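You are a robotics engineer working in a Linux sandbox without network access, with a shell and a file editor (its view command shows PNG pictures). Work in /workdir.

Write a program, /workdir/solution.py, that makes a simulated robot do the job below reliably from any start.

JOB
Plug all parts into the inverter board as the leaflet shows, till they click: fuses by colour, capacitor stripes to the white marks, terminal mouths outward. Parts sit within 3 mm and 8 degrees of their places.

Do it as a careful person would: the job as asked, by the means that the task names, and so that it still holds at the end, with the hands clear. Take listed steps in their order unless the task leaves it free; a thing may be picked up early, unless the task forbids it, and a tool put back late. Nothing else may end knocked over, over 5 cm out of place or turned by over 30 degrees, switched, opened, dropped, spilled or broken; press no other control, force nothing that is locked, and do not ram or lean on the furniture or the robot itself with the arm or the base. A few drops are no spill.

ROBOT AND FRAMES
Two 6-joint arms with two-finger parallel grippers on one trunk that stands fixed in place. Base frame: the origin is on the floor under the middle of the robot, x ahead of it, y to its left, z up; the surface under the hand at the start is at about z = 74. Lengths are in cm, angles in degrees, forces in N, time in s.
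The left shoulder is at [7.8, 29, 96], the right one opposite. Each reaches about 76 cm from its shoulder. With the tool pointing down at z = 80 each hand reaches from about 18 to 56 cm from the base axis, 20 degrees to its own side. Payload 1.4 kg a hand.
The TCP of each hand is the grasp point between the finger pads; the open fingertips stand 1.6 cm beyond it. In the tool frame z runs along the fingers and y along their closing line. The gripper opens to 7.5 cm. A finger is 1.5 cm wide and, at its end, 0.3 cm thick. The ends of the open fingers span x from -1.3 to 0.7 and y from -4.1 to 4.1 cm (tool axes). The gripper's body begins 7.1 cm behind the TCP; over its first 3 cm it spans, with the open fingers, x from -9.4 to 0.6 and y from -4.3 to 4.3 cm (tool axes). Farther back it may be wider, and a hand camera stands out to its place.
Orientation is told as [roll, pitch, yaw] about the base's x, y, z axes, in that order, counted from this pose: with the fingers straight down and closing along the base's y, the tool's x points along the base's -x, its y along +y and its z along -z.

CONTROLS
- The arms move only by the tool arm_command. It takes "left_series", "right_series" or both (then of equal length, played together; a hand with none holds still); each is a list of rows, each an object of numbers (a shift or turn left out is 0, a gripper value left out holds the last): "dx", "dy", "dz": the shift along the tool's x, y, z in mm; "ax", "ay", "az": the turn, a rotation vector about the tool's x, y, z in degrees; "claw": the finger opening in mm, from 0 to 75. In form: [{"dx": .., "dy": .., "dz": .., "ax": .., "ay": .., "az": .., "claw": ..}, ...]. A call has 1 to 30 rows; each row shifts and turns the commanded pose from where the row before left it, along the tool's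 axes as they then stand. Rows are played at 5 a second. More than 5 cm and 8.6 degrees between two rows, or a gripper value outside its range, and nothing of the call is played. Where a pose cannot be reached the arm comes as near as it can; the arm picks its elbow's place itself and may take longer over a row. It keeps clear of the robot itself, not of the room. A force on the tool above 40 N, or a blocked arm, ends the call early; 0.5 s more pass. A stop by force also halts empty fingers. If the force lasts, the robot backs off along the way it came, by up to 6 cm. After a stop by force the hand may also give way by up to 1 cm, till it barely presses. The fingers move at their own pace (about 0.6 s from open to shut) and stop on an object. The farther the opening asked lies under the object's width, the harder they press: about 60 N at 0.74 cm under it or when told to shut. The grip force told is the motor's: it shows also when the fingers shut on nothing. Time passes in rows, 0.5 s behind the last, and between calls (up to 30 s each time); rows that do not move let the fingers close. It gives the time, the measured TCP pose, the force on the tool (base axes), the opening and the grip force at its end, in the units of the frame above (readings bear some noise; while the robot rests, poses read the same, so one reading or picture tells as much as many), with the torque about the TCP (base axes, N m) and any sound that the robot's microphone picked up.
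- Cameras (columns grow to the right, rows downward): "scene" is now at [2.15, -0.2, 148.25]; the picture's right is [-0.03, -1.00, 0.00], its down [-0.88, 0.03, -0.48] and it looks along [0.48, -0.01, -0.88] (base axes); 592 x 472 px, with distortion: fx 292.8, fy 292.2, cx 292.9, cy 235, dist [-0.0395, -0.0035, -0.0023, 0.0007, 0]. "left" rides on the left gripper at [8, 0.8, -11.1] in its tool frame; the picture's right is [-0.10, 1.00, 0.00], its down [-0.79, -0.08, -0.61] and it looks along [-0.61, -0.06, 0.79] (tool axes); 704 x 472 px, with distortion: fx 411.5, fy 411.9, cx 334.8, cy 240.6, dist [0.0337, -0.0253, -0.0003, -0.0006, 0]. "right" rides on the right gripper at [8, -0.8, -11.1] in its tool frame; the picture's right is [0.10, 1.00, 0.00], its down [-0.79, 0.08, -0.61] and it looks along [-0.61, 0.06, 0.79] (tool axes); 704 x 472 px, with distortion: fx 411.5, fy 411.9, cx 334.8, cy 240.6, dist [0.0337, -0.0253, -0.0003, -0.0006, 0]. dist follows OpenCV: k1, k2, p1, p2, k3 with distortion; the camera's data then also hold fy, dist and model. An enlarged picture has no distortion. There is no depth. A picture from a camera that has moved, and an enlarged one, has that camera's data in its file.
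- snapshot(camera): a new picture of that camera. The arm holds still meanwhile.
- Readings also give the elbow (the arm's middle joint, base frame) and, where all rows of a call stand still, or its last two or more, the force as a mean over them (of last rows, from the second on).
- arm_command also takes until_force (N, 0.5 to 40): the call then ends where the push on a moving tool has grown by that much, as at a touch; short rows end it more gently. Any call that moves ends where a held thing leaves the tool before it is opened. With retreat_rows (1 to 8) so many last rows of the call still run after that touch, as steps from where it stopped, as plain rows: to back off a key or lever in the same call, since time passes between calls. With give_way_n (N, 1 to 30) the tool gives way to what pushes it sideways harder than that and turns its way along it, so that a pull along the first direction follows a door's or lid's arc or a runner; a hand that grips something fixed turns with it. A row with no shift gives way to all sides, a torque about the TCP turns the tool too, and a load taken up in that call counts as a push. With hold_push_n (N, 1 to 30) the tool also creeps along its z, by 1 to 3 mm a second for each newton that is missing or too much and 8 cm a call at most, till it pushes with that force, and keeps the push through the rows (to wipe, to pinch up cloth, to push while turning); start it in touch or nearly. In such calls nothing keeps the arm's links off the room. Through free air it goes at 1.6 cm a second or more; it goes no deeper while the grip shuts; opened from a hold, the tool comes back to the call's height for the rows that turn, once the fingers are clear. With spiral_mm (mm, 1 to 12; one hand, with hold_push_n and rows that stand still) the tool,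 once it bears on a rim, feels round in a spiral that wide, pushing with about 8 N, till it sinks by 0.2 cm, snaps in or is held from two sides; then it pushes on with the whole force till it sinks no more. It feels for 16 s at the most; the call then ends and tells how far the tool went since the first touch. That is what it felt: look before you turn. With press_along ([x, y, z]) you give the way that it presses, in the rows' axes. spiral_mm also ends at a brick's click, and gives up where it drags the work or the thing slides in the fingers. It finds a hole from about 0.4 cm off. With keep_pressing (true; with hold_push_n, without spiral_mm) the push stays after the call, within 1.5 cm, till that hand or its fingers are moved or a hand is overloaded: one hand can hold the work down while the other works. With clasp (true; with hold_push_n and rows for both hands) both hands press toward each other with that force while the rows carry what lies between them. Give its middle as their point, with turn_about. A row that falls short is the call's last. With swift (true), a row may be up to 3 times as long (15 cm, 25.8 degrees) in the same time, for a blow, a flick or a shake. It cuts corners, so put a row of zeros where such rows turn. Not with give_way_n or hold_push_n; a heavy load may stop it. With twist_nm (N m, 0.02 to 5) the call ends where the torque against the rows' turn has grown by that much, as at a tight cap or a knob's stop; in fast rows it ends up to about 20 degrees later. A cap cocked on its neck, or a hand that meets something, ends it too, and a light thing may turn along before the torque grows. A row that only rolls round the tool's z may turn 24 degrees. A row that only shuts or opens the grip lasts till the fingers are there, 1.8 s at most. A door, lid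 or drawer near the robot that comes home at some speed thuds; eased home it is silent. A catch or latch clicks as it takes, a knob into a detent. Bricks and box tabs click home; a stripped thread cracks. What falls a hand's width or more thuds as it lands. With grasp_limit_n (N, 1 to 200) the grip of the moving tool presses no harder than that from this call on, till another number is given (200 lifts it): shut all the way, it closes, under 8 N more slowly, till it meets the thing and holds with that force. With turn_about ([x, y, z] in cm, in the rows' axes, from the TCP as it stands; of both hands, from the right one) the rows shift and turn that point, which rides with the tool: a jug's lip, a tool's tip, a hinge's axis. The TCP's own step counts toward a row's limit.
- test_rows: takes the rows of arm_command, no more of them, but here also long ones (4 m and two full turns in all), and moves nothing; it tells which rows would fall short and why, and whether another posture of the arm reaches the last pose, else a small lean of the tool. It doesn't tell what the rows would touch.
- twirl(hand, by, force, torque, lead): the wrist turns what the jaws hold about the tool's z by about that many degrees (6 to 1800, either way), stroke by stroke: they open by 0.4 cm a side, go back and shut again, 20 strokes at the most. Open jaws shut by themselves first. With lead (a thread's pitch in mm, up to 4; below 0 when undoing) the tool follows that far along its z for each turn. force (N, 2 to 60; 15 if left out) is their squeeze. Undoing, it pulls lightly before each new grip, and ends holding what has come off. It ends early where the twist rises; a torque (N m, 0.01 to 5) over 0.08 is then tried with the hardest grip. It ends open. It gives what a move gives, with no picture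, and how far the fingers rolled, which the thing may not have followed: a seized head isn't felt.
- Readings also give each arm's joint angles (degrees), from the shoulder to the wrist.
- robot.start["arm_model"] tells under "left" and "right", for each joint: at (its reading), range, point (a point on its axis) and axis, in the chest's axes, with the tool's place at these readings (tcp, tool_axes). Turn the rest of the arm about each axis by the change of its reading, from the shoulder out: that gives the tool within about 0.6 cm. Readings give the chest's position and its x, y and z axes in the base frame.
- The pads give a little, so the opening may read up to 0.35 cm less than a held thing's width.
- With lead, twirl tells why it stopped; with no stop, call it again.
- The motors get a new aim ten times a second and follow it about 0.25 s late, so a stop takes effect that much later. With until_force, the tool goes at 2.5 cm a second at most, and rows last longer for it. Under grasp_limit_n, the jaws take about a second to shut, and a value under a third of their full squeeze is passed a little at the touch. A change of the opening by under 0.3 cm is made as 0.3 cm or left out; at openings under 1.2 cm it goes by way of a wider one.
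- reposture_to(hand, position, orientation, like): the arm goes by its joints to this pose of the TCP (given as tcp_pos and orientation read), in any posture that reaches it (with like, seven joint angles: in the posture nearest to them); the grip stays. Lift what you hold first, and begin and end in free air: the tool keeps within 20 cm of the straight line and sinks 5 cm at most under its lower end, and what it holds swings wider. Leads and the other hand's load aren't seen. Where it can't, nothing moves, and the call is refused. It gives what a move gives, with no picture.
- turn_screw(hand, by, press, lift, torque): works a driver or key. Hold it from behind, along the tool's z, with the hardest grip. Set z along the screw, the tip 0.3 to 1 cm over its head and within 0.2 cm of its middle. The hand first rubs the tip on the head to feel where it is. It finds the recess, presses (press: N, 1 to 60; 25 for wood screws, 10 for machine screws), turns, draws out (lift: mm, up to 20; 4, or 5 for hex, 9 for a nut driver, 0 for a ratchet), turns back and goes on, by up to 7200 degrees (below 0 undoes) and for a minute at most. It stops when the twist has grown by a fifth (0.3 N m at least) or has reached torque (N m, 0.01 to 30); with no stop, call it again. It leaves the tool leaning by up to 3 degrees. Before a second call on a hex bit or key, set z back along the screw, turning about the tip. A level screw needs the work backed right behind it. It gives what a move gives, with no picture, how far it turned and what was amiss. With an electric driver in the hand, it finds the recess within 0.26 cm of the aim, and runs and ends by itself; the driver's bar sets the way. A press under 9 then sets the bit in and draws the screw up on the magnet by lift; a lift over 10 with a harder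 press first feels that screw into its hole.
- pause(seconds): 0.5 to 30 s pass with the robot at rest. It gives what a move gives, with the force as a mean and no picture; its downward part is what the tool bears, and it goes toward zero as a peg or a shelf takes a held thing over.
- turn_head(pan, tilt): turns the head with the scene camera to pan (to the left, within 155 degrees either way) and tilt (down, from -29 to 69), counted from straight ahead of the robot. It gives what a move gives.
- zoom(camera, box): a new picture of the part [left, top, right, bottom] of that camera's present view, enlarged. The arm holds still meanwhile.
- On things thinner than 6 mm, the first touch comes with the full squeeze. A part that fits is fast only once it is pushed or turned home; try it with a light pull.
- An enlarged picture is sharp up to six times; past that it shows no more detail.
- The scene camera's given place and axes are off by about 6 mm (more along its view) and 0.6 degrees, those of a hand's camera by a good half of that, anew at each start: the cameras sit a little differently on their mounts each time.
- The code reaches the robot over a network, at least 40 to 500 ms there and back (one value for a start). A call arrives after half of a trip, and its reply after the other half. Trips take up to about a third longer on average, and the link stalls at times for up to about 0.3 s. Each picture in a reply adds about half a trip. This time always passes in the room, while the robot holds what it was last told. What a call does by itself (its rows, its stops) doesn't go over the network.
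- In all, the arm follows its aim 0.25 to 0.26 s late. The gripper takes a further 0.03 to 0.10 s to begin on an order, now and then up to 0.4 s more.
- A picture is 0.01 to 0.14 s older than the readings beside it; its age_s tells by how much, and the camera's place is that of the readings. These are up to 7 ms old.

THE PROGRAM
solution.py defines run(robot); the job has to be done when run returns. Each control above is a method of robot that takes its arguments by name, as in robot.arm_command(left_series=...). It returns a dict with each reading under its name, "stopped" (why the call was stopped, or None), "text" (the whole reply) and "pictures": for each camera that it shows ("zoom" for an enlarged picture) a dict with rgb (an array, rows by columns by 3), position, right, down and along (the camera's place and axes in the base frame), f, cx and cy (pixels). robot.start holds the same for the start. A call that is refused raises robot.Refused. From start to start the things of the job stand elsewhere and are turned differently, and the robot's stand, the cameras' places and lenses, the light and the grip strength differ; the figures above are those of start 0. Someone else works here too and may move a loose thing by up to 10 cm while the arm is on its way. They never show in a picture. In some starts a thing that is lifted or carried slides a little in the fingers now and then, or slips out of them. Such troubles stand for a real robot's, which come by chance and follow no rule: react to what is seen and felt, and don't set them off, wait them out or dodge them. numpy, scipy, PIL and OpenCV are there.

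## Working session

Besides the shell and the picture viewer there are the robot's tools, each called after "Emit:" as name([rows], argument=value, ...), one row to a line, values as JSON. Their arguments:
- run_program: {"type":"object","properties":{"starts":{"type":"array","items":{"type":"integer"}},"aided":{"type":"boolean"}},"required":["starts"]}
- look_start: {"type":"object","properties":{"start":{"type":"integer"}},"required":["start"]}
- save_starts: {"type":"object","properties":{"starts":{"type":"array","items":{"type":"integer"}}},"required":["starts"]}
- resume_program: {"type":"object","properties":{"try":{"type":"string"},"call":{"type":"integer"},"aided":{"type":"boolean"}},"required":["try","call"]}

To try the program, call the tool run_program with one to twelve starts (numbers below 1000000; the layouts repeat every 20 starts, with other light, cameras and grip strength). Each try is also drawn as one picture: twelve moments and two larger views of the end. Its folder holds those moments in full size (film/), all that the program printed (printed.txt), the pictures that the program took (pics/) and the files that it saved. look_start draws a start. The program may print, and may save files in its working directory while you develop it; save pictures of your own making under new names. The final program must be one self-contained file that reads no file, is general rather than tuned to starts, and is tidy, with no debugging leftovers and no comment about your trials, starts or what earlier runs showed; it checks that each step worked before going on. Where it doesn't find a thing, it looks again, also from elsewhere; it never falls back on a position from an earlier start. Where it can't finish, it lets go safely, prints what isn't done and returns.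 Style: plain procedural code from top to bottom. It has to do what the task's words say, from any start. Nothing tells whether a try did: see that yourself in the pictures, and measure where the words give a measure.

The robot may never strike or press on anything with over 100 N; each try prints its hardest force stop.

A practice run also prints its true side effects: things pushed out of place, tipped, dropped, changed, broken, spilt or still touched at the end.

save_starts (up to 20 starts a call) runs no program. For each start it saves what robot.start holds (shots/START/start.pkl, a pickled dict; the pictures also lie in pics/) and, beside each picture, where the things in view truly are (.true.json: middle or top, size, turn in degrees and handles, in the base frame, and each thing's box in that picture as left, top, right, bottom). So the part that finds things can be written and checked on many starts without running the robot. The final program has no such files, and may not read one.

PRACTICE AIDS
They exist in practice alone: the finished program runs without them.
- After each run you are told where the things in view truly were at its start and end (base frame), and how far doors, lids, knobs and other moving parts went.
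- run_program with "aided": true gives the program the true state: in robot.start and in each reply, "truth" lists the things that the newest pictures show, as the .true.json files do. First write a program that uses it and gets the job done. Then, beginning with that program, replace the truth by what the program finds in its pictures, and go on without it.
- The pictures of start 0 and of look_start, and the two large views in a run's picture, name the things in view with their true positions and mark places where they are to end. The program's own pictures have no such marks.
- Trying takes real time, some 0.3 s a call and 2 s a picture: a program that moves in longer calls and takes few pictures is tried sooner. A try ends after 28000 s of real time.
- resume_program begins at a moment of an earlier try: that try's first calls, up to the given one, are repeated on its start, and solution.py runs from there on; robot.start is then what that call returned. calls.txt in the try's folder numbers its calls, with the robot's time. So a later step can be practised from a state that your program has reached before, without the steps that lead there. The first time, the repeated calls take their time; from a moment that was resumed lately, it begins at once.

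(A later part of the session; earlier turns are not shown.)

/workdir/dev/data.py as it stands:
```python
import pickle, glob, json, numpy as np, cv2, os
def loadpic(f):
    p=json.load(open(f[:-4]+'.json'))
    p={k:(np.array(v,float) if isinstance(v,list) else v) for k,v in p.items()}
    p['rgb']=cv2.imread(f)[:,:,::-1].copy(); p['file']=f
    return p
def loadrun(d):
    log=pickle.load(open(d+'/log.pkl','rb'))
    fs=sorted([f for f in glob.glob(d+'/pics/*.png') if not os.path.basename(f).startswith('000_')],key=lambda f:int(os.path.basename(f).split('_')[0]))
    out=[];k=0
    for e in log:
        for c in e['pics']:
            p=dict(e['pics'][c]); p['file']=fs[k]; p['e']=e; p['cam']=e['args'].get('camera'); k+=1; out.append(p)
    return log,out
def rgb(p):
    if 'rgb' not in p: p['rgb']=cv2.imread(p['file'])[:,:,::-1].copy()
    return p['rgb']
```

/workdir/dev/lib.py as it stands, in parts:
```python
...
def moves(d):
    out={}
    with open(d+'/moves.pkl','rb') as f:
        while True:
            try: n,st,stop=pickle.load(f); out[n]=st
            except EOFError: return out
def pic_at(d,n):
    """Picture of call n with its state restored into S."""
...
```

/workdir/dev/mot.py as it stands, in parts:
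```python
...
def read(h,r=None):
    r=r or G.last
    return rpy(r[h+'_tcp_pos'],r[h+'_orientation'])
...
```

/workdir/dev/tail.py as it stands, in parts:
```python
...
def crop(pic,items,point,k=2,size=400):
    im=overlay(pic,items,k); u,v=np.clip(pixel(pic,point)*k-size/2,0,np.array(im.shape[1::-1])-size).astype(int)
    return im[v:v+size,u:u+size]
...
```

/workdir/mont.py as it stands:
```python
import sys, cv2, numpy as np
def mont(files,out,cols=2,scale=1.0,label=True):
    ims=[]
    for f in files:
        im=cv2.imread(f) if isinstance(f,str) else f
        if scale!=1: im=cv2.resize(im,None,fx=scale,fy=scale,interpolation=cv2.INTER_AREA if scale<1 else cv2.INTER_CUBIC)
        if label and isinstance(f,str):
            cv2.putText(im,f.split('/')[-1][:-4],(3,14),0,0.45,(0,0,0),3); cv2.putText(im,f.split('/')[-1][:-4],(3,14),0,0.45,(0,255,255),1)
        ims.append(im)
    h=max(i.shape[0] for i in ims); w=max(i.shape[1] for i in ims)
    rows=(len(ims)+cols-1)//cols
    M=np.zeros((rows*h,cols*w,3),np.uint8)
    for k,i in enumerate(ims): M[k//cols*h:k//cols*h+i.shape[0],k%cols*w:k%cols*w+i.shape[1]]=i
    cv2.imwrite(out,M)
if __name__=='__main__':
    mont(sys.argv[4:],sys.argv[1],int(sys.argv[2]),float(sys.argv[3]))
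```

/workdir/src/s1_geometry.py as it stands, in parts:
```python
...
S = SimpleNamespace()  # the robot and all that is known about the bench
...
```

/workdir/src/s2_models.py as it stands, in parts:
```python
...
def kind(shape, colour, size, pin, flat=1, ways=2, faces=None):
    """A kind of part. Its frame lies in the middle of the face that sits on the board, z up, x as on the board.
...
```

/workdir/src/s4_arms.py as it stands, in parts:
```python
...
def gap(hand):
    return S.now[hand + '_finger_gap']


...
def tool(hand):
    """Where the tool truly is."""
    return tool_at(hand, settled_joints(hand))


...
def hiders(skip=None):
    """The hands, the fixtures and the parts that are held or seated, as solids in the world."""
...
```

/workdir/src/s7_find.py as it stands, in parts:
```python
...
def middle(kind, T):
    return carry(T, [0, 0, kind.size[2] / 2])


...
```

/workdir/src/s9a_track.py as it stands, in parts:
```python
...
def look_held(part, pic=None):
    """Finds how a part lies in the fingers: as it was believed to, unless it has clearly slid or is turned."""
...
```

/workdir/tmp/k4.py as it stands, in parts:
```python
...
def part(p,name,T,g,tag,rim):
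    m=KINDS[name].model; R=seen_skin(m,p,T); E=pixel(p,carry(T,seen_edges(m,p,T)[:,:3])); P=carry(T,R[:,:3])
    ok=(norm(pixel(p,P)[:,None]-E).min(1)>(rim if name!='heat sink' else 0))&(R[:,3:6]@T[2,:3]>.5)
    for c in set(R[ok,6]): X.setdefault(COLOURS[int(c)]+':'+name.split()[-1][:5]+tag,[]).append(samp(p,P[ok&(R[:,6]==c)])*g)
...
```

```bash
cd /workdir; grep -v "found\|text\|half way\|  held\|ways" runs/017_start8/out.txt | cut -c1-200 | head -150
```

```text
[63 99s]   survey done; missing set()
[64 99s]   label hues [32 138 65]
[64 99s] FETCH choke left cost 14.68 at [21 1.19 75] lean 24.00 w 4.26
[67 150s]   examine choke 1.01 [-.05 .09 -.04 3.41 .06 -.32]
[69 155s]   close_in [-.15 -.11 -1.22 .63 -.35 -.13] F=[ 3  1 10]
[69 155s]   gripped 6.76 of 4.26
[71 158s] TROUBLE the grip on the choke missed
[72 160s] FETCH choke left cost 16.17 at [21 1.22 75] lean 12.00 w 4.67
[75 163s] TROUBLE the choke is not where it was
[83 170s]   survey done; missing set()
[83 170s] FETCH choke left cost 13.68 at [20 6.68 76] lean 12.00 w 4.37
[86 180s]   examine choke 0.86 [-.09 -.31 .03 -.96 2.71 -1.06]
[89 187s]   close_in [0.01 -.11 .09 -.00 .01 .17] F=[1 0 2]
[90 189s]   gripped 0.00 of 4.37
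[92 192s] TROUBLE the grip on the choke missed
[93 194s] FETCH choke left cost 14.54 at [21 6.71 76] lean 6.00 w 4.31
[96 197s]   examine choke 0.62 [-.10 .60 1.25 -.38 2.73 -.03]
[99 204s]   close_in [0.05 .06 .03 -.21 .11 -.06] F=[ 1 -1  2]
[100 205s]   gripped 0.00 of 4.31
[102 209s] TROUBLE the grip on the choke missed
[103 211s] FETCH choke left cost 13.67 at [20 5.37 76] lean 12.00 w 4.35
[106 214s]   examine choke 0.85 [0.06 .30 .24 2.45 -2.59 .52]
[109 220s]   close_in [0.13 .03 .02 .01 .01 -.24] F=[1 1 3]
[110 222s]   gripped 0.00 of 4.35
[112 226s] TROUBLE the grip on the choke missed
[113 228s] ===== choke False took 128 real 424
[113 228s] FETCH transformer right cost 4.38 at [55 -14 75] lean 19.88 w 3.60
[116 238s]   examine transformer 1.16 [0.21 -.07 -.28 .40 -.23 -.03]
[119 245s]   close_in [0.31 -.11 .17 .34 .37 .01] F=[-8 -2  0]
[120 247s]   gripped 3.53 of 3.60
[122 248s]      moved 0.94 [-.03 .04 -.04 .06 -.31 -.34]
[122 248s] OPTIONS transformer right direct 12.05 handover 3.33 limit 12.05
[124 253s]      moved 0.78 [0.00 -.01 .01 -1.00 .07 .04]
[127 264s]   taker sees 0.71 [-.14 .08 -.11 -.48 .03 .52] q [26 32 104 37 56 65] [68 14 130 2.62 122 -85] rooms [0.30 .30 .30 .30]
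[129 269s]   close_in [-.05 .03 .04 -.05 .00 .43] F=[-2  4  2]
[130 270s]   taken 2.94 of 3.00 F=[-3  3  1] giver moved [-.05 -.03 .02]
[134 278s]      moved 0.71 [0.03 .01 -.06 -.00 .02 .24]
[134 278s] OPTIONS transformer left direct 0.57 handover None limit 12.05
[136 282s]      moved 0.70 [0.01 -.01 -.02 .09 .22 -.07]
[136 282s]   seat [0.05 .02 -.03 .07 -.01 .02] q [43 43 83 56 90 -51] lean 0.51
[138 286s]      moved 0.66 [-.00 -.01 -.00 -.06 -.01 -.03]
[138 286s]  LAND 0 aim [0.00 .00] drift [0.00 .00] place [0.00 -.07 .13 -.17 -.18 -.09] pin 0.80 read [0.00 -.07 .09] u [-1.00 .09] F=[ 0 -2  6]
[140 289s]      moved 0.66 [-.01 .01 .01 .07 .04 .02]
[140 289s]  PRESS 12 place [-.00 -.08 .08 -.10 -.00 -.09] F=[-1  1 13] False
[141 292s]  PRESS 22 snap F=[ 0  0 21]
[144 296s] ===== transformer True took 69 real 575
[146 302s]   inspect transformer 0.55 0.57
[147 302s]   inspect transformer 0.54 0.57
[147 302s] FETCH capacitor left cost 0.43 at [32 18 77] lean 0.50 w 2.50
[149 313s]   examine capacitor 1.03 [0.02 .06 -.02 .85 .78 -1.19]
[151 319s]   close_in [-.05 -.06 .00 .06 -.02 .38] F=[-1 -1  2]
[152 320s]   gripped 2.31 of 2.50
[154 323s]      moved 1.01 [0.01 .01 .01 -.02 -.06 -.74]
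[154 323s] OPTIONS capacitor left direct 0.07 handover None limit 12.07
[156 328s]      moved 0.86 [-.01 .01 .02 -.01 .02 -.08]
[156 328s]   seat [0.08 .09 -.04 .08 -.13 -.00] q [48 62 46 73 91 -91] lean 0.55
[158 332s]      moved 0.83 [-.00 .01 .02 .04 -.08 .03]
[158 332s]  LAND 0 aim [0.00 .00] drift [0.00 .00] place [-.19 -.16 .72 .01 .12 .09] pin 0.70 read [-.24 -.27 .63] u [-.68 .74] F=[-2  4  7]
[161 338s]      moved 0.79 [-.00 -.00 .00 -.04 .05 -.19]
[161 338s]  LAND 1 aim [0.00 .00] drift [-.13 -.11] place [-.03 -.01 .64 .03 .54 -.26] pin 0.70 read [-.05 -.14 .56] u [-.68 .74] F=[1 0 7]
[163 341s]      moved 0.80 [0.00 -.00 .00 -.08 -.02 -.08]
[163 341s]  PRESS 12 place [-.03 -.01 .37 .11 .45 -.35] F=[-3  5 15] False
[164 344s]  PRESS 22 snap F=[-1  0 25]
[167 349s] ===== capacitor True took 47 real 667
[167 349s] FETCH capacitor left cost 4.55 at [55 28 75] lean 15.68 w 2.50
[169 361s]   examine capacitor 1.10 [-.02 .35 .06 .62 .23 .36]
[171 368s]   close_in [-.28 .02 .00 -.29 -.49 .03] F=[-10   2   1]
[172 369s]   gripped 2.31 of 2.50
[174 371s]      moved 1.02 [0.03 .00 -.02 .25 -.06 .48]
[174 371s] OPTIONS capacitor left direct 12.07 handover 4.30 limit 12.07
[176 378s]      moved 0.78 [0.02 -.00 .01 -.14 -.07 .07]
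[178 386s]   taker sees 0.79 [-.04 .12 -.09 .20 .11 .22] q [14 46 99 51 33 63] [56 11 119 18 90 -101] rooms [0.47 .47 .47 .47]
[180 391s]   close_in [0.09 -.10 -.14 -.10 .21 .25] F=[-3 -5  0]
[181 392s]   taken 2.31 of 2.50 F=[ 0 -3  1] giver moved [-.01 .01 -.00]
[185 400s]      moved 0.81 [-.02 .02 -.05 -.17 .05 .31]
[185 400s] OPTIONS capacitor right direct 0.86 handover None limit 12.07
[187 407s]      moved 0.88 [0.01 -.00 .01 .09 -.17 -.07]
[187 407s]   seat [-.04 -.01 -.01 -.09 .20 .02] q [36 60 46 72 90 51] lean 1.20
[189 412s]      moved 0.84 [0.00 -.00 .01 .02 -.04 .13]
[189 412s]  LAND 0 aim [0.00 .00] drift [0.00 .00] place [-.08 -.01 .61 .22 .66 .17] pin 0.70 read [-.07 -.01 .58] u [-.20 -.98] F=[4 2 8]
[191 414s]      moved 0.82 [-.01 -.00 .00 .00 .09 .05]
[191 414s]  PRESS 12 place [-.02 -.01 .35 .32 .73 .13] F=[-1 -1 14] False
[192 417s]  PRESS 22 snap F=[ 3  2 25]
[195 422s] ===== capacitor True took 74 real 814
[195 422s] FETCH capacitor left cost 13.43 at [42 14 75] lean 0.00 w 4.71
[198 437s]   examine capacitor 1.08 [-.08 -.11 .16 .15 1.15 -.38]
[201 448s]   close_in [0.12 -.30 .17 .55 .26 -.04] F=[-2  1  1]
[202 449s]   gripped 4.60 of 4.71
[204 452s]      moved 0.64 [-.02 .04 .01 .30 .08 -114]
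[204 452s] OPTIONS capacitor left direct 12.07 handover None limit 12.07
[204 452s]   lay at [24 -1.20 75] up [0.00 1.00 .00] lean 26.96
[208 479s] FETCH capacitor right cost 4.04 at [24 -1.20 75] lean 10.00 w 2.50
[212 491s] TROUBLE the capacitor is not where it was
[219 498s]   gone choke
[221 498s]   missing {'choke'}
[222 498s]   survey done; missing set()
[222 498s] FETCH capacitor left cost 4.24 at [26 2.30 75] lean 10.08 w 2.50
[224 513s]   examine capacitor 1.21 [0.01 -.07 .01 -.09 -.35 -1.85]
[226 520s]   close_in [0.07 .00 .10 .05 .07 -.23] F=[2 1 2]
[227 521s]   gripped 2.35 of 2.50
[229 524s]      moved 1.08 [-.02 -.03 .06 .02 .22 -.42]
[229 524s] OPTIONS capacitor left direct 15.07 handover 3.63 limit 15.07
[231 529s]      moved 0.96 [0.01 .01 -.00 .01 -.13 .80]
[233 534s]   taker sees 0.82 [0.00 -.03 -.12 -1.20 .79 .23] q [26 48 88 56 39 100] [18 14 132 3.21 49 60] rooms [0.45 .43 .43 .42]
[235 539s]   close_in [0.09 -.10 .04 .03 -.27 .03] F=[-4 -2  2]
[236 541s]   taken 2.37 of 2.50 F=[-4 -3  2] giver moved [0.03 -.02 -.07]
[240 549s]      moved 0.81 [-.01 .03 -.04 .20 -.30 .18]
[240 549s] OPTIONS capacitor right direct 0.82 handover None limit 15.07
[242 553s]      moved 0.88 [-.00 .02 -.01 .08 .04 -.13]
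[242 553s]   seat [0.01 .06 .02 .11 .06 -.11] q [43 63 43 66 96 43] lean 10.75
[244 558s]      moved 0.84 [0.05 .03 -.02 .02 -.71 -.06]
[244 558s]  LAND 0 aim [0.00 .00] drift [0.00 .00] place [0.16 -.29 .71 -.08 -.76 .09] pin 0.70 read [0.17 -.33 .55] u [0.06 -1.00] F=[-9 -6  7]
[247 563s]      moved 0.87 [-.02 .00 -.00 -.08 .42 -.13]
[247 563s]  LAND 1 aim [0.00 .00] drift [0.12 -.20] place [-.29 -.07 .73 -.09 .77 -.01] pin 0.70 read [-.33 -.08 .61] u [0.06 -1.00] F=[2 3 9]
[250 569s]      moved 0.87 [0.00 .00 -.00 .02 -.03 -.01]
[250 569s]  LAND 2 aim [0.00 .00] drift [0.00 -.23] place [-.07 -.05 .67 -.05 .14 -.06] pin 0.70 read [-.04 -.04 .52] u [0.06 -1.00] F=[-2 -1  7]
[251 572s]  PRESS 12 snap F=[ 0  0 14]
[254 576s] ===== capacitor True took 154 real 1085
[256 582s]   inspect capacitor 0.87 0.65
[256 582s]   inspect capacitor 0.89 0.64
[256 582s]   inspect capacitor 0.91 0.66
[256 582s] FETCH heat sink right cost 6.57 at [61 -30 75] lean 19.80 w 4.60
[258 589s]   examine heat sink 1.08 [0.17 .11 -.20 .57 -.22 -.02]
[261 597s]   close_in [0.05 .27 -.06 -.45 -.31 .36] F=[-11   0   1]
[262 599s]   gripped 4.49 of 4.60
[264 600s]      moved 0.85 [-.02 -.00 -.09 .13 .28 .25]
[264 600s] OPTIONS heat sink right direct 12.11 handover 5.40 limit 12.11
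[266 606s]      moved 0.68 [0.00 -.00 -.02 -.34 -.11 -.05]
[268 615s]   taker sees 0.74 [-.06 -.32 -.08 .12 -.51 -.01] q [17 21 120 28 58 67] [62 22 149 -64 106 -21] rooms [0.60 .60 .60 .60]
[270 619s]   close_in [-.02 .21 -.03 -.23 -.23 .08] F=[-3  3  2]
[271 621s]   taken 4.49 of 4.60 F=[-2  4  3] giver moved [0.02 -.01 .04]
[275 628s]      moved 0.71 [-.02 -.08 -.04 -.54 -.05 .17]
[275 628s] OPTIONS heat sink left direct 2.89 handover None limit 12.11
[277 633s]      moved 0.74 [0.00 -.01 -.01 .34 .00 -.08]
[277 633s]   seat [-.03 .09 -.04 .09 -.01 .06] q [53 59 51 50 113 44] lean 30.85
[279 638s]      moved 0.65 [-.00 .01 -.00 .11 .02 -.04]
[279 638s]  LAND 0 aim [0.00 .00] drift [0.00 .00] place [0.33 -.28 .82 .05 -.59 -.35] pin 0.80 read [0.28 -.30 .71] u [-.03 -1.00] F=[-5  5  8]
[282 644s]      moved 0.64 [0.00 .01 .00 .13 -.06 -.00]
[282 644s]  LAND 1 aim [0.00 .00] drift [0.21 -.20] place [-.22 .18 .81 .19 -.23 -.11] pin 0.80 read [-.29 .08 .62] u [-.03 -1.00] F=[-1 -1  9]
[285 650s]      moved 0.64 [-.00 -.01 .00 -.09 .02 -.01]
[285 650s]  LAND 2 aim [0.00 .00] drift [0.12 -.13] place [-.26 .15 .80 -.17 -.01 -.09] pin 0.80 read [-.20 -.08 .73] u [-.03 -1.00] F=[ 2 -2  9]
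[288 656s]      moved 0.63 [-.00 -.01 .01 -.17 -.02 .02]
[288 656s]  LAND 3 aim [0.00 .00] drift [0.02 -.07] place [-.02 -.01 .17 .03 -.07 .20] pin 0.80 read [-.03 -.03 .13] u [-.03 -1.00] F=[0 2 6]
[290 659s]      moved 0.64 [-.00 -.02 -.01 1.05 .03 -.04]
[290 659s]  PRESS 12 place [-.01 -.01 .13 1.08 -.06 .20] F=[ 0  0 15] False
[291 662s]  PRESS 22 snap F=[ 3 -5 23]
[294 667s] ===== heat sink True took 85 real 1252
[294 667s] FETCH driver left cost 5.87 at [23 -15 75] lean 9.48 w 4.40
[297 672s]   examine driver 1.04 [-.03 -.13 .13 -.81 -.58 -.11]
[299 677s]   close_in [0.19 .07 -.13 -.14 -.21 -.74] F=[-2 10  3]
```

```bash
cd /workdir; grep -v "found\|text\|half way\|  held\|ways" runs/017_start8/out.txt | cut -c1-170 | sed -n '151,215p' | grep -v "moved 0.[6-9]\|moved 1" ; echo; grep -v "found\|half way\|ways" runs/017_start14/out.txt | cut -c1-200 | awk '/FETCH cap/{n++} n>=2' | head -30; ls runs/017_start8/o00[6-9]* runs/017_start8/o010*
```

```text
[300 679s]   gripped 4.28 of 4.40
[302 681s] OPTIONS driver left direct 12.10 handover 3.28 limit 12.10
[304 685s]      moved 0.41 [0.01 .07 .00 .60 .07 .02]
[307 694s]   taker sees 0.77 [-.18 -.19 .09 .10 1.17 -.25] q [37 34 91 48 50 -90] [47 3.96 164 -47 85 -100] rooms [0.51 .66 .74 .74]
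[310 700s]   close_in [-.02 .04 -.09 -.15 .13 -.23] F=[-3 -1  4]
[311 702s]   taken 1.11 of 1.16 F=[-3 -3  3] giver moved [-.01 -.00 -.02]
[315 711s]      moved 0.49 [0.02 -.01 .05 .12 -.39 -.10]
[315 711s] OPTIONS driver right direct 0.40 handover None limit 12.10
[317 716s]      moved 0.50 [-.08 .00 -.18 .21 1.32 .10]
[317 716s]   seat [-.04 .03 -.00 .10 -.03 -.03] q [43 27 107 45 89 -48] lean 0.92
[319 720s]      moved 0.50 [0.00 .00 -.02 .02 -.22 .03]
[319 720s]  LAND 0 aim [0.00 .00] drift [0.00 .00] place [-.22 -.17 .69 .02 .17 .01] pin 0.73 read [-.23 -.18 .62] u [1.00 .06] F=[0 3 9]
[322 726s]      moved 0.49 [-.01 -.01 -.02 -.15 -.17 -.01]
[322 726s]  LAND 1 aim [0.00 .00] drift [-.15 -.12] place [0.04 .00 .54 .12 .09 .15] pin 0.73 read [-.02 -.05 .48] u [1.00 .06] F=[-1  0  8]
[324 729s]      moved 0.48 [-.00 .00 -.01 .01 -.17 -.01]
[324 729s]  PRESS 12 place [0.03 .00 .31 .05 -.09 .20] F=[ 0 -1 15] False
[325 732s]  PRESS 22 snap F=[ 1  1 24]
[328 737s] ===== driver True took 70 real 1390
[330 742s]   inspect heat sink 0.86 0.85
[330 742s]   inspect driver 0.70 0.60
[330 742s] FETCH relay right cost 4.27 at [53 -2.28 75] lean 19.75 w 2.78
[332 750s]   examine relay 1.12 [0.11 -.03 .22 -.12 .21 -.08]
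[335 757s]   close_in [-.05 -.23 -.10 .45 -.39 -.44] F=[-8 -5  1]
[336 759s]   gripped 2.73 of 2.78
[338 760s] OPTIONS relay right direct 12.10 handover 3.17 limit 12.10
[342 772s]   taker sees 0.74 [-.12 .00 -.04 .28 .37 -.30] q [30 40 86 61 39 -94] [36 8.09 157 -41 59 -101] rooms [0.45 .47 .52 .57]
[345 779s]   close_in [-.04 -.10 .13 .20 .07 .13] F=[-1  4  2]
[346 780s]   taken 1.99 of 2.05 F=[-3  3  2] giver moved [-.02 .02 -.01]
[350 789s] OPTIONS relay left direct 0.69 handover None limit 12.10
[352 795s]      moved 0.48 [0.04 -.03 -.04 -.12 -.63 -.01]
[352 795s]   seat [0.05 .09 -.06 .14 -.05 -.05] q [50 54 55 64 83 -43] lean 11.05
[354 799s]      moved 0.49 [-.03 .10 -.02 -.12 .66 -.15]
[354 799s]  LAND 0 aim [0.00 .00] drift [0.00 .00] place [0.01 -.10 .72 -.03 .22 -.04] pin 0.80 read [0.00 -.17 .67] u [-1.00 .08] F=[-3  4  7]
[356 802s]      moved 0.46 [0.01 -.00 -.00 -.05 -.02 -.00]
[356 802s]  PRESS 12 place [0.02 -.11 .72 -.01 .18 -.03] F=[ 1 -2 17] False
[360 808s]      moved 0.48 [0.01 -.10 -.00 .18 -.34 .20]
[360 808s]  LAND 1 aim [0.00 .04] drift [0.01 -.07] place [-.62 -.66 .73 -.91 .54 .52] pin 0.80 read [-.57 -.74 .67] u [-1.00 .08] F=[-1 -2  9]
[363 814s]      moved 0.46 [-.01 -.00 .00 -.01 .27 -.05]
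[363 814s]  LAND 2 aim [0.00 .04] drift [-.11 -.19] place [0.42 .39 .71 .59 -.55 -.29] pin 0.80 read [0.42 .30 .66] u [-1.00 .08] F=[-2  2  6]
[366 819s]      moved 0.47 [0.01 -.01 -.02 -.01 .03 .04]
[366 819s]  LAND 3 aim [0.00 .04] drift [0.01 -.07] place [-.11 .16 .70 .09 .10 .04] pin 0.80 read [-.06 .04 .68] u [-1.00 .08] F=[ 3 -2  9]
[369 825s]      moved 0.30 [-.06 .04 .05 -.01 .55 -.07]
[369 825s]  LAND 4 aim [0.00 .00] drift [-.03 -.03] place [-.05 -.01 .60 .19 .48 -.19] pin 0.80 read [-.06 -.11 .57] u [-1.00 .08] F=[ 4 -4  9]
[370 828s]  PRESS 12 snap F=[-1  0 13]
[373 832s] ===== relay True took 90 real 1555
[373 832s] FETCH relay right cost 5.09 at [55 -20 75] lean 19.40 w 2.78
[376 843s]   examine relay 1.16 [-.14 .06 .01 -1.13 -.58 .35]
[379 850s]   close_in [-.17 .02 -.08 -.05 .07 -.22] F=[-6 -1  2]
[380 851s]   gripped 2.73 of 2.78
[382 853s] OPTIONS relay right direct 12.10 handover 4.37 limit 12.10
[386 865s]   taker sees 0.76 [0.06 -.06 -.14 -.10 .70 .79] q [28 19 133 -14 38 -53] [26 12 145 -33 42 -41] rooms [0.57 .57 .57 .57]
[388 869s]   close_in [0.16 -.02 -.08 .17 -.14 -.07] F=[-3  2  4]
[389 871s]   taken 2.71 of 2.78 F=[-4  4  1] giver moved [0.03 .03 .02]
[393 880s] OPTIONS relay left direct 2.09 handover None limit 12.10
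[395 886s]   seat [0.01 .10 -.05 .08 -.11 .01] q [55 57 50 62 106 50] lean 20.03
[397 891s]      moved 0.48 [0.06 .03 -.01 .04 -.17 .04]
[397 891s]  LAND 0 aim [0.00 .00] drift [0.00 .00] place [-.04 -.15 .72 .20 -.35 .03] pin 0.80 read [-.03 -.18 .66] u [-.08 -1.00] F=[-5  9  6]

[179 379s] FETCH capacitor left cost 9.01 at [64 32 75] lean 24.89 w 2.50
[181 387s]   examine capacitor 0.96 [0.03 .47 -.41 4.40 -.54 .24]
[184 396s]   close_in [0.18 .02 -.24 .33 .43 .33] F=[-11   1   1]
[185 398s]   gripped 2.35 of 2.50
[187 400s]   held capacitor gap 2.35 [0.46 .50] [0.73 .92] [0.73 .92] [0.58 .74] [0.49 .68]
[187 400s]      moved 0.92 [-.01 .00 -.55 .10 -.28 .66]
[187 400s] OPTIONS capacitor left direct 12.90 handover 7.84 limit 12.90
[189 406s]   held capacitor gap 2.35 [0.82 .90] [0.82 .89] [0.82 .89] [0.81 .89] [0.53 .70]
[189 406s]      moved 0.90 [-.02 .01 -.02 .11 -.08 .04]
[192 418s]   taker sees 0.79 [-.24 .02 -.08 -.72 .42 .43] q [39 45 77 47 55 41] [62 -3.64 146 3.99 116 -69] rooms [0.34 .47 .47 .47]
[195 425s]   close_in [0.04 -.13 -.11 .02 .00 .24] F=[-3 -4  1]
[196 426s]   taken 2.35 of 2.50 F=[-5 -4  1] giver moved [0.03 -.02 -.03]
[200 435s]   held capacitor gap 2.35 [0.73 .80] [0.73 .80] [0.73 .80] [0.60 .70] [0.58 .72]
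[200 435s]      moved 0.80 [-.01 -.01 .08 -.19 -.27 3.30]
[200 435s] OPTIONS capacitor right direct 4.28 handover None limit 12.90
[202 443s]   held capacitor gap 2.35 [0.77 .83] [0.77 .83] [0.77 .83] [0.61 .73] [0.49 .68]
[202 443s]      moved 0.83 [-.00 .02 -.01 -.06 .12 .44]
[202 443s]   seat [0.04 .08 .08 .39 -.13 -.11] q [37 63 39 60 113 52] lean 31.52
[204 448s]   held capacitor gap 2.35 [0.72 .77] [0.72 .78] [0.72 .78] [0.54 .66] [0.40 .58]
[204 448s]      moved 0.77 [-.03 -.06 .02 -.38 .25 6.03]
[204 448s]  LAND 0 aim [0.00 .00] drift [0.00 .00] place [-.10 .06 .74 .16 .64 5.96] pin 0.70 read [-.08 .05 .62] u [-.24 -.97] F=[-9 -5  5]
[206 451s]   held capacitor gap 2.35 [0.73 .79] [0.73 .79] [0.73 .79] [0.58 .70] [0.38 .57]
[206 451s]      moved 0.79 [-.02 -.04 .02 -.14 -.02 1.22]
[206 451s]  PRESS 12 place [-.11 .01 .75 .04 .63 7.21] F=[ 2  2 18] False
[210 458s]   held capacitor gap 2.35 [0.75 .81] [0.75 .81] [0.75 .81] [0.61 .74] [0.54 .65]
[210 458s]      moved 0.81 [-.01 -.01 .01 .13 -.11 .56]
[210 458s]  LAND 1 aim [0.00 -.04] drift [-.07 .04] place [-.22 -.11 .85 .75 .43 .02] pin 0.70 read [-.22 -.09 .77] u [-.24 -.97] F=[-8 -6  4]
[213 464s]   held capacitor gap 2.35 [0.74 .79] [0.72 .78] [0.72 .78] [0.60 .73] [0.41 .59]
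[213 464s]      moved 0.79 [-.00 -.01 .01 .13 -.11 -.10]
[213 464s]  LAND 2 aim [0.00 -.04] drift [-.16 .02] place [0.24 -.03 .77 .57 .19 -.30] pin 0.70 read [0.21 -.05 .76] u [-.24 -.97] F=[6 6 5]
runs/017_start8/o0067_examine.jpg
runs/017_start8/o0086_examine.jpg
runs/017_start8/o0096_examine.jpg
runs/017_start8/o0106_examine.jpg
```

```bash
cd /workdir; grep -v "found\|half way\|  held\|ways" runs/017_start8/out.txt | cut -c1-190 | awk '/^\[397/{n=1} n' | grep -v "moved 0.[6-9]\|moved 1" | head -14; echo; grep -v "found\|half way\|ways\|  held" runs/017_start14/out.txt | cut -c1-190 | awk '/^\[213/{n=1} n' | head -24;  rm -f tmp/m.png; python3 mont.py tmp/m.png 4 1 runs/017_start8/o0067* runs/017_start8/o0086* runs/017_start8/o0096* runs/017_start8/o0106* runs/017_start8/o0352* runs/017_start8/o0369* runs/017_start8/o0397* $(ls runs/017_start8/o04*held* | tail -1)
```

```text
[397 891s]      moved 0.48 [0.06 .03 -.01 .04 -.17 .04]
[397 891s]  LAND 0 aim [0.00 .00] drift [0.00 .00] place [-.04 -.15 .72 .20 -.35 .03] pin 0.80 read [-.03 -.18 .66] u [-.08 -1.00] F=[-5  9  6]
[399 894s]      moved 0.51 [0.01 .01 -.02 -.14 .02 .00]
[399 894s]  PRESS 12 place [-.04 -.13 .70 .15 -.41 .07] F=[ 1 -1 17] False
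[403 900s]      moved 0.52 [-.06 .01 -.01 -.01 .05 -.04]
[403 900s]  LAND 1 aim [0.00 .04] drift [-.03 -.11] place [0.30 .32 .70 .59 -.75 -.14] pin 0.80 read [0.27 .26 .68] u [-.08 -1.00] F=[ 0 -3  7]
[406 906s]      moved 0.52 [0.05 .01 -.01 -.11 -.01 .02]
[406 906s]  LAND 2 aim [0.00 .04] drift [0.09 .00] place [-.19 -.05 .68 -.21 -.02 .23] pin 0.80 read [-.20 -.18 .64] u [-.08 -1.00] F=[ 1 -3  9]
[409 912s]      moved 0.48 [-.00 -.00 -.00 .03 .06 -.02]
[409 912s]  LAND 3 aim [0.00 .04] drift [0.01 -.03] place [-.19 -.01 .67 .07 -.22 -.04] pin 0.80 read [-.11 -.21 .60] u [-.08 -1.00] F=[ 2 -3  9]
[412 917s]      moved 0.39 [0.01 -.07 -.00 -.39 .00 -.03]
[412 917s]  LAND 4 aim [0.00 .04] drift [-.06 -.05] place [-.20 -.06 .67 -.43 .15 -.02] pin 0.80 read [-.21 -.17 .65] u [-.08 -1.00] F=[ 3 -2 10]
[415 922s]      moved 0.22 [-.13 -.10 .00 -.34 .20 .01]
[415 922s]  LAND 5 aim [0.00 .04] drift [-.14 -.09] place [-.15 -.04 .55 -.56 .05 -.02] pin 0.80 read [-.18 -.09 .51] u [-.08 -1.00] F=[-3  1  7]

[213 464s]      moved 0.79 [-.00 -.01 .01 .13 -.11 -.10]
[213 464s]  LAND 2 aim [0.00 -.04] drift [-.16 .02] place [0.24 -.03 .77 .57 .19 -.30] pin 0.70 read [0.21 -.05 .76] u [-.24 -.97] F=[6 6 5]
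[216 470s]      moved 0.79 [0.00 .01 .00 .43 -.03 -.03]
[216 470s]  LAND 3 aim [0.00 -.04] drift [-.06 .02] place [0.00 -.14 .88 .60 .23 .11] pin 0.70 read [-.02 -.18 .77] u [-.24 -.97] F=[-6 -6  5]
[218 473s]      moved 0.74 [-.02 -.06 -.06 -.38 .11 -.12]
[218 473s]  PRESS 12 place [-.02 -.18 .63 .21 .33 -.14] F=[-1 -2 12] False
[222 480s]   NO BOARD 0.38
[222 480s]      moved 0.48 [0.09 .17 -.52 7.63 -1.44 4.35]
[222 480s]  LAND 4 aim [0.04 .04] drift [-.06 -.02] place [0.26 .10 .46 7.56 -1.22 4.42] pin 0.70 read [0.32 -.07 .22] u [-.24 -.97] F=[-3 -3  2]
[223 483s] TROUBLE no place to lay the capacitor down
[224 485s] TROUBLE no place to lay the capacitor down
[225 487s] TROUBLE no place to lay the capacitor down
[226 489s] TROUBLE no place to lay the capacitor down
[227 491s] TROUBLE no place to lay the capacitor down
[228 493s] ===== capacitor False took 114 real 976
[228 493s] TROUBLE no place to lay the capacitor down
[229 495s] TROUBLE no place to lay the capacitor down
[230 497s] TROUBLE no place to lay the capacitor down
[231 499s] TROUBLE no place to lay the capacitor down
[232 501s] TROUBLE no place to lay the capacitor down
[233 503s] ===== capacitor False took 10 real 993
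[235 510s]   inspect capacitor 0.88 0.65
[236 510s]   inspect capacitor 0.89 0.66
[236 510s] TROUBLE no place to lay the capacitor down
```

View /workdir/tmp/m.png

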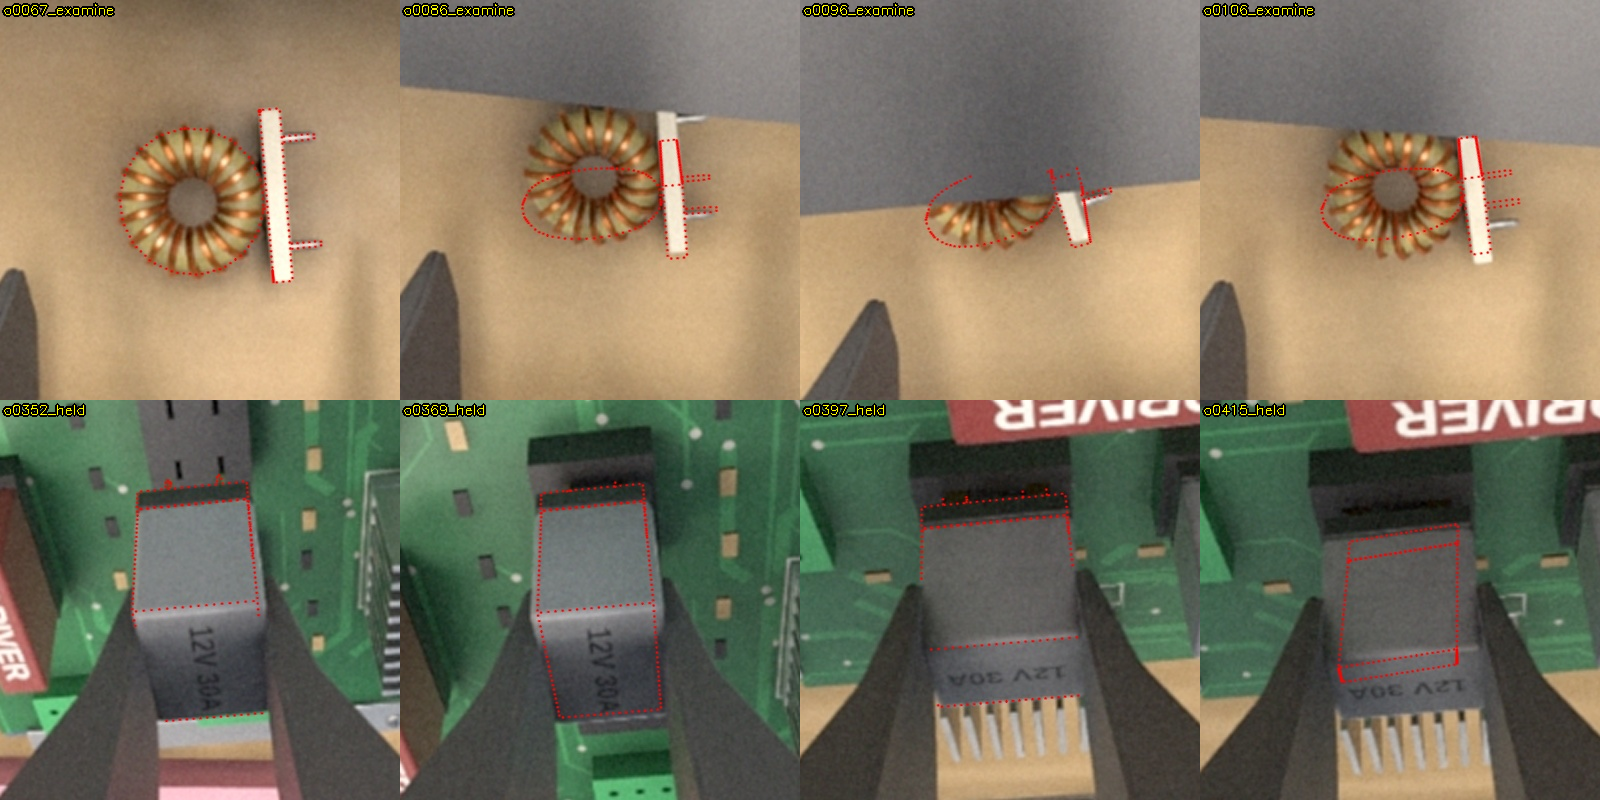

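```bash
cd /workdir; export OMP_NUM_THREADS=1; cat > tmp/a1.py <<'EOF'
exec(open('/workdir/dev/lib.py').read())
d='runs/017_start8'; M=moves(d)
for n in range(351,371):
    if n in M:
        q,aim,g,F=M[n]['left']; print(n,'q',q,'aim-q',aim-q,'F',np.round(F))
print([l for l in open(d+'/calls.txt')][352:358])
def say(*a): print(*a)
def show(*a): pass
for n in (412,415):
    p=pic_at(d,n); part=[q for q in S.parts if q.hand][0]; A=tool(part.hand)
    print(part.name,part.hand,part.hold,gap(part.hand))
    p['hiders']=hiders(part)
    cv2.imwrite('tmp/x%d.png'%n,crop(p,[(part.kind.model,A@part.hold)],middle(part.kind,A@part.hold)))
    look_held(part,p)
EOF
python3 tmp/a1.py 2>&1 | cut -c1-220; rm -f tmp/m.png; python3 mont.py tmp/m.png 4 1 tmp/x412.png tmp/x415.png runs/017_start8/o0412* runs/017_start8/o0415*
```

```text
351 q [ 49.89  54.06  55.28  63.6   83.31 -43.2 ] aim-q [ 0.37  2.11 -1.41  0.4   0.98  0.44] F [ 1. -0.  2.]
353 q [ 50.74  56.91  57.11  60.    84.69 -42.4 ] aim-q [ 0.29  3.37 -0.14  0.04  0.93  0.33] F [-3.  4.  7.]
355 q [ 50.72  56.92  57.32  59.92  84.59 -42.4 ] aim-q [-0.05  5.27  2.76 -1.22 -0.59  0.02] F [ 1. -2. 17.]
357 q [ 50.68  56.53  57.62  59.61  84.6  -42.4 ] aim-q [ 0.04  0.39 -0.3   0.31 -0.01  0.  ] F [ 2. -2.  3.]
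358 q [ 50.27  56.77  54.3   64.35  84.81 -43.11] aim-q [-0.44  0.96 -3.29  1.78  0.9  -0.42] F [-5.  4. -1.]
359 q [ 50.15  56.24  58.39  60.47  84.12 -42.21] aim-q [-0.43  3.17  0.11 -2.01 -0.69  0.2 ] F [-1. -2.  9.]
361 q [ 50.14  55.17  55.44  63.17  84.59 -42.79] aim-q [-0.05 -0.79 -2.76  1.6   0.84 -0.67] F [-1.  0. -2.]
362 q [ 50.16  57.8   55.4   59.99  84.42 -43.1 ] aim-q [-0.13  2.89 -0.86  0.17  0.06 -0.6 ] F [-2.  2.  6.]
364 q [ 49.8   56.92  52.82  64.81  84.6  -43.  ] aim-q [-0.17 -1.14 -2.74  1.6   0.87 -0.04] F [-1.  0. -2.]
365 q [ 50.34  57.21  56.48  60.28  84.39 -43.  ] aim-q [ 0.44  2.66  1.2  -1.17 -0.08  0.02] F [ 3. -2.  9.]
367 q [ 50.21  55.9   54.51  63.81  84.4  -43.  ] aim-q [ 0.09 -1.03 -2.71  1.57  0.01 -0.01] F [ 0.  0. -3.]
368 q [ 50.57  56.75  57.69  59.31  84.41 -42.9 ] aim-q [ 0.3   2.98  0.22 -0.3  -0.21 -0.02] F [ 4. -4.  9.]
370 q [ 50.48  56.8   59.27  57.47  84.31 -42.61] aim-q [ 0.03  5.23  1.39  0.59 -0.53 -0.28] F [-1. -0. 13.]
['353 799.2 s arm_command\n', '354 799.5 s snapshot\n', '355 801.8 s arm_command\n', '356 802.0 s snapshot\n', '357 803.7 s arm_command\n', '358 805.5 s arm_command\n']
relay left [[ 0.   -0.93 -0.35  0.12]
 [-1.   -0.   -0.   -0.01]
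 [ 0.    0.35 -0.94  3.79]
 [ 0.    0.    0.    1.  ]] 2.71
  held relay gap 2.71 [0.35 0.39] [0.35 0.42] [0.35 0.42] [0.25 0.38] [0.19 0.42]
     moved 0.3931842225628011 [ 0.01 -0.07 -0.   -0.39  0.   -0.03]
relay left [[-0.   -0.85 -0.35  0.19]
 [-0.98 -0.   -0.01 -0.02]
 [-0.    0.33 -0.93  3.77]
 [ 0.    0.    0.    1.  ]] 2.69
  held relay gap 2.69 [0.09 0.18] [0.12 0.22] [0.12 0.22] [-0.01  0.21] [0.09 0.21]
     moved 0.224139562905194 [-0.13 -0.1   0.   -0.34  0.2   0.01]
```

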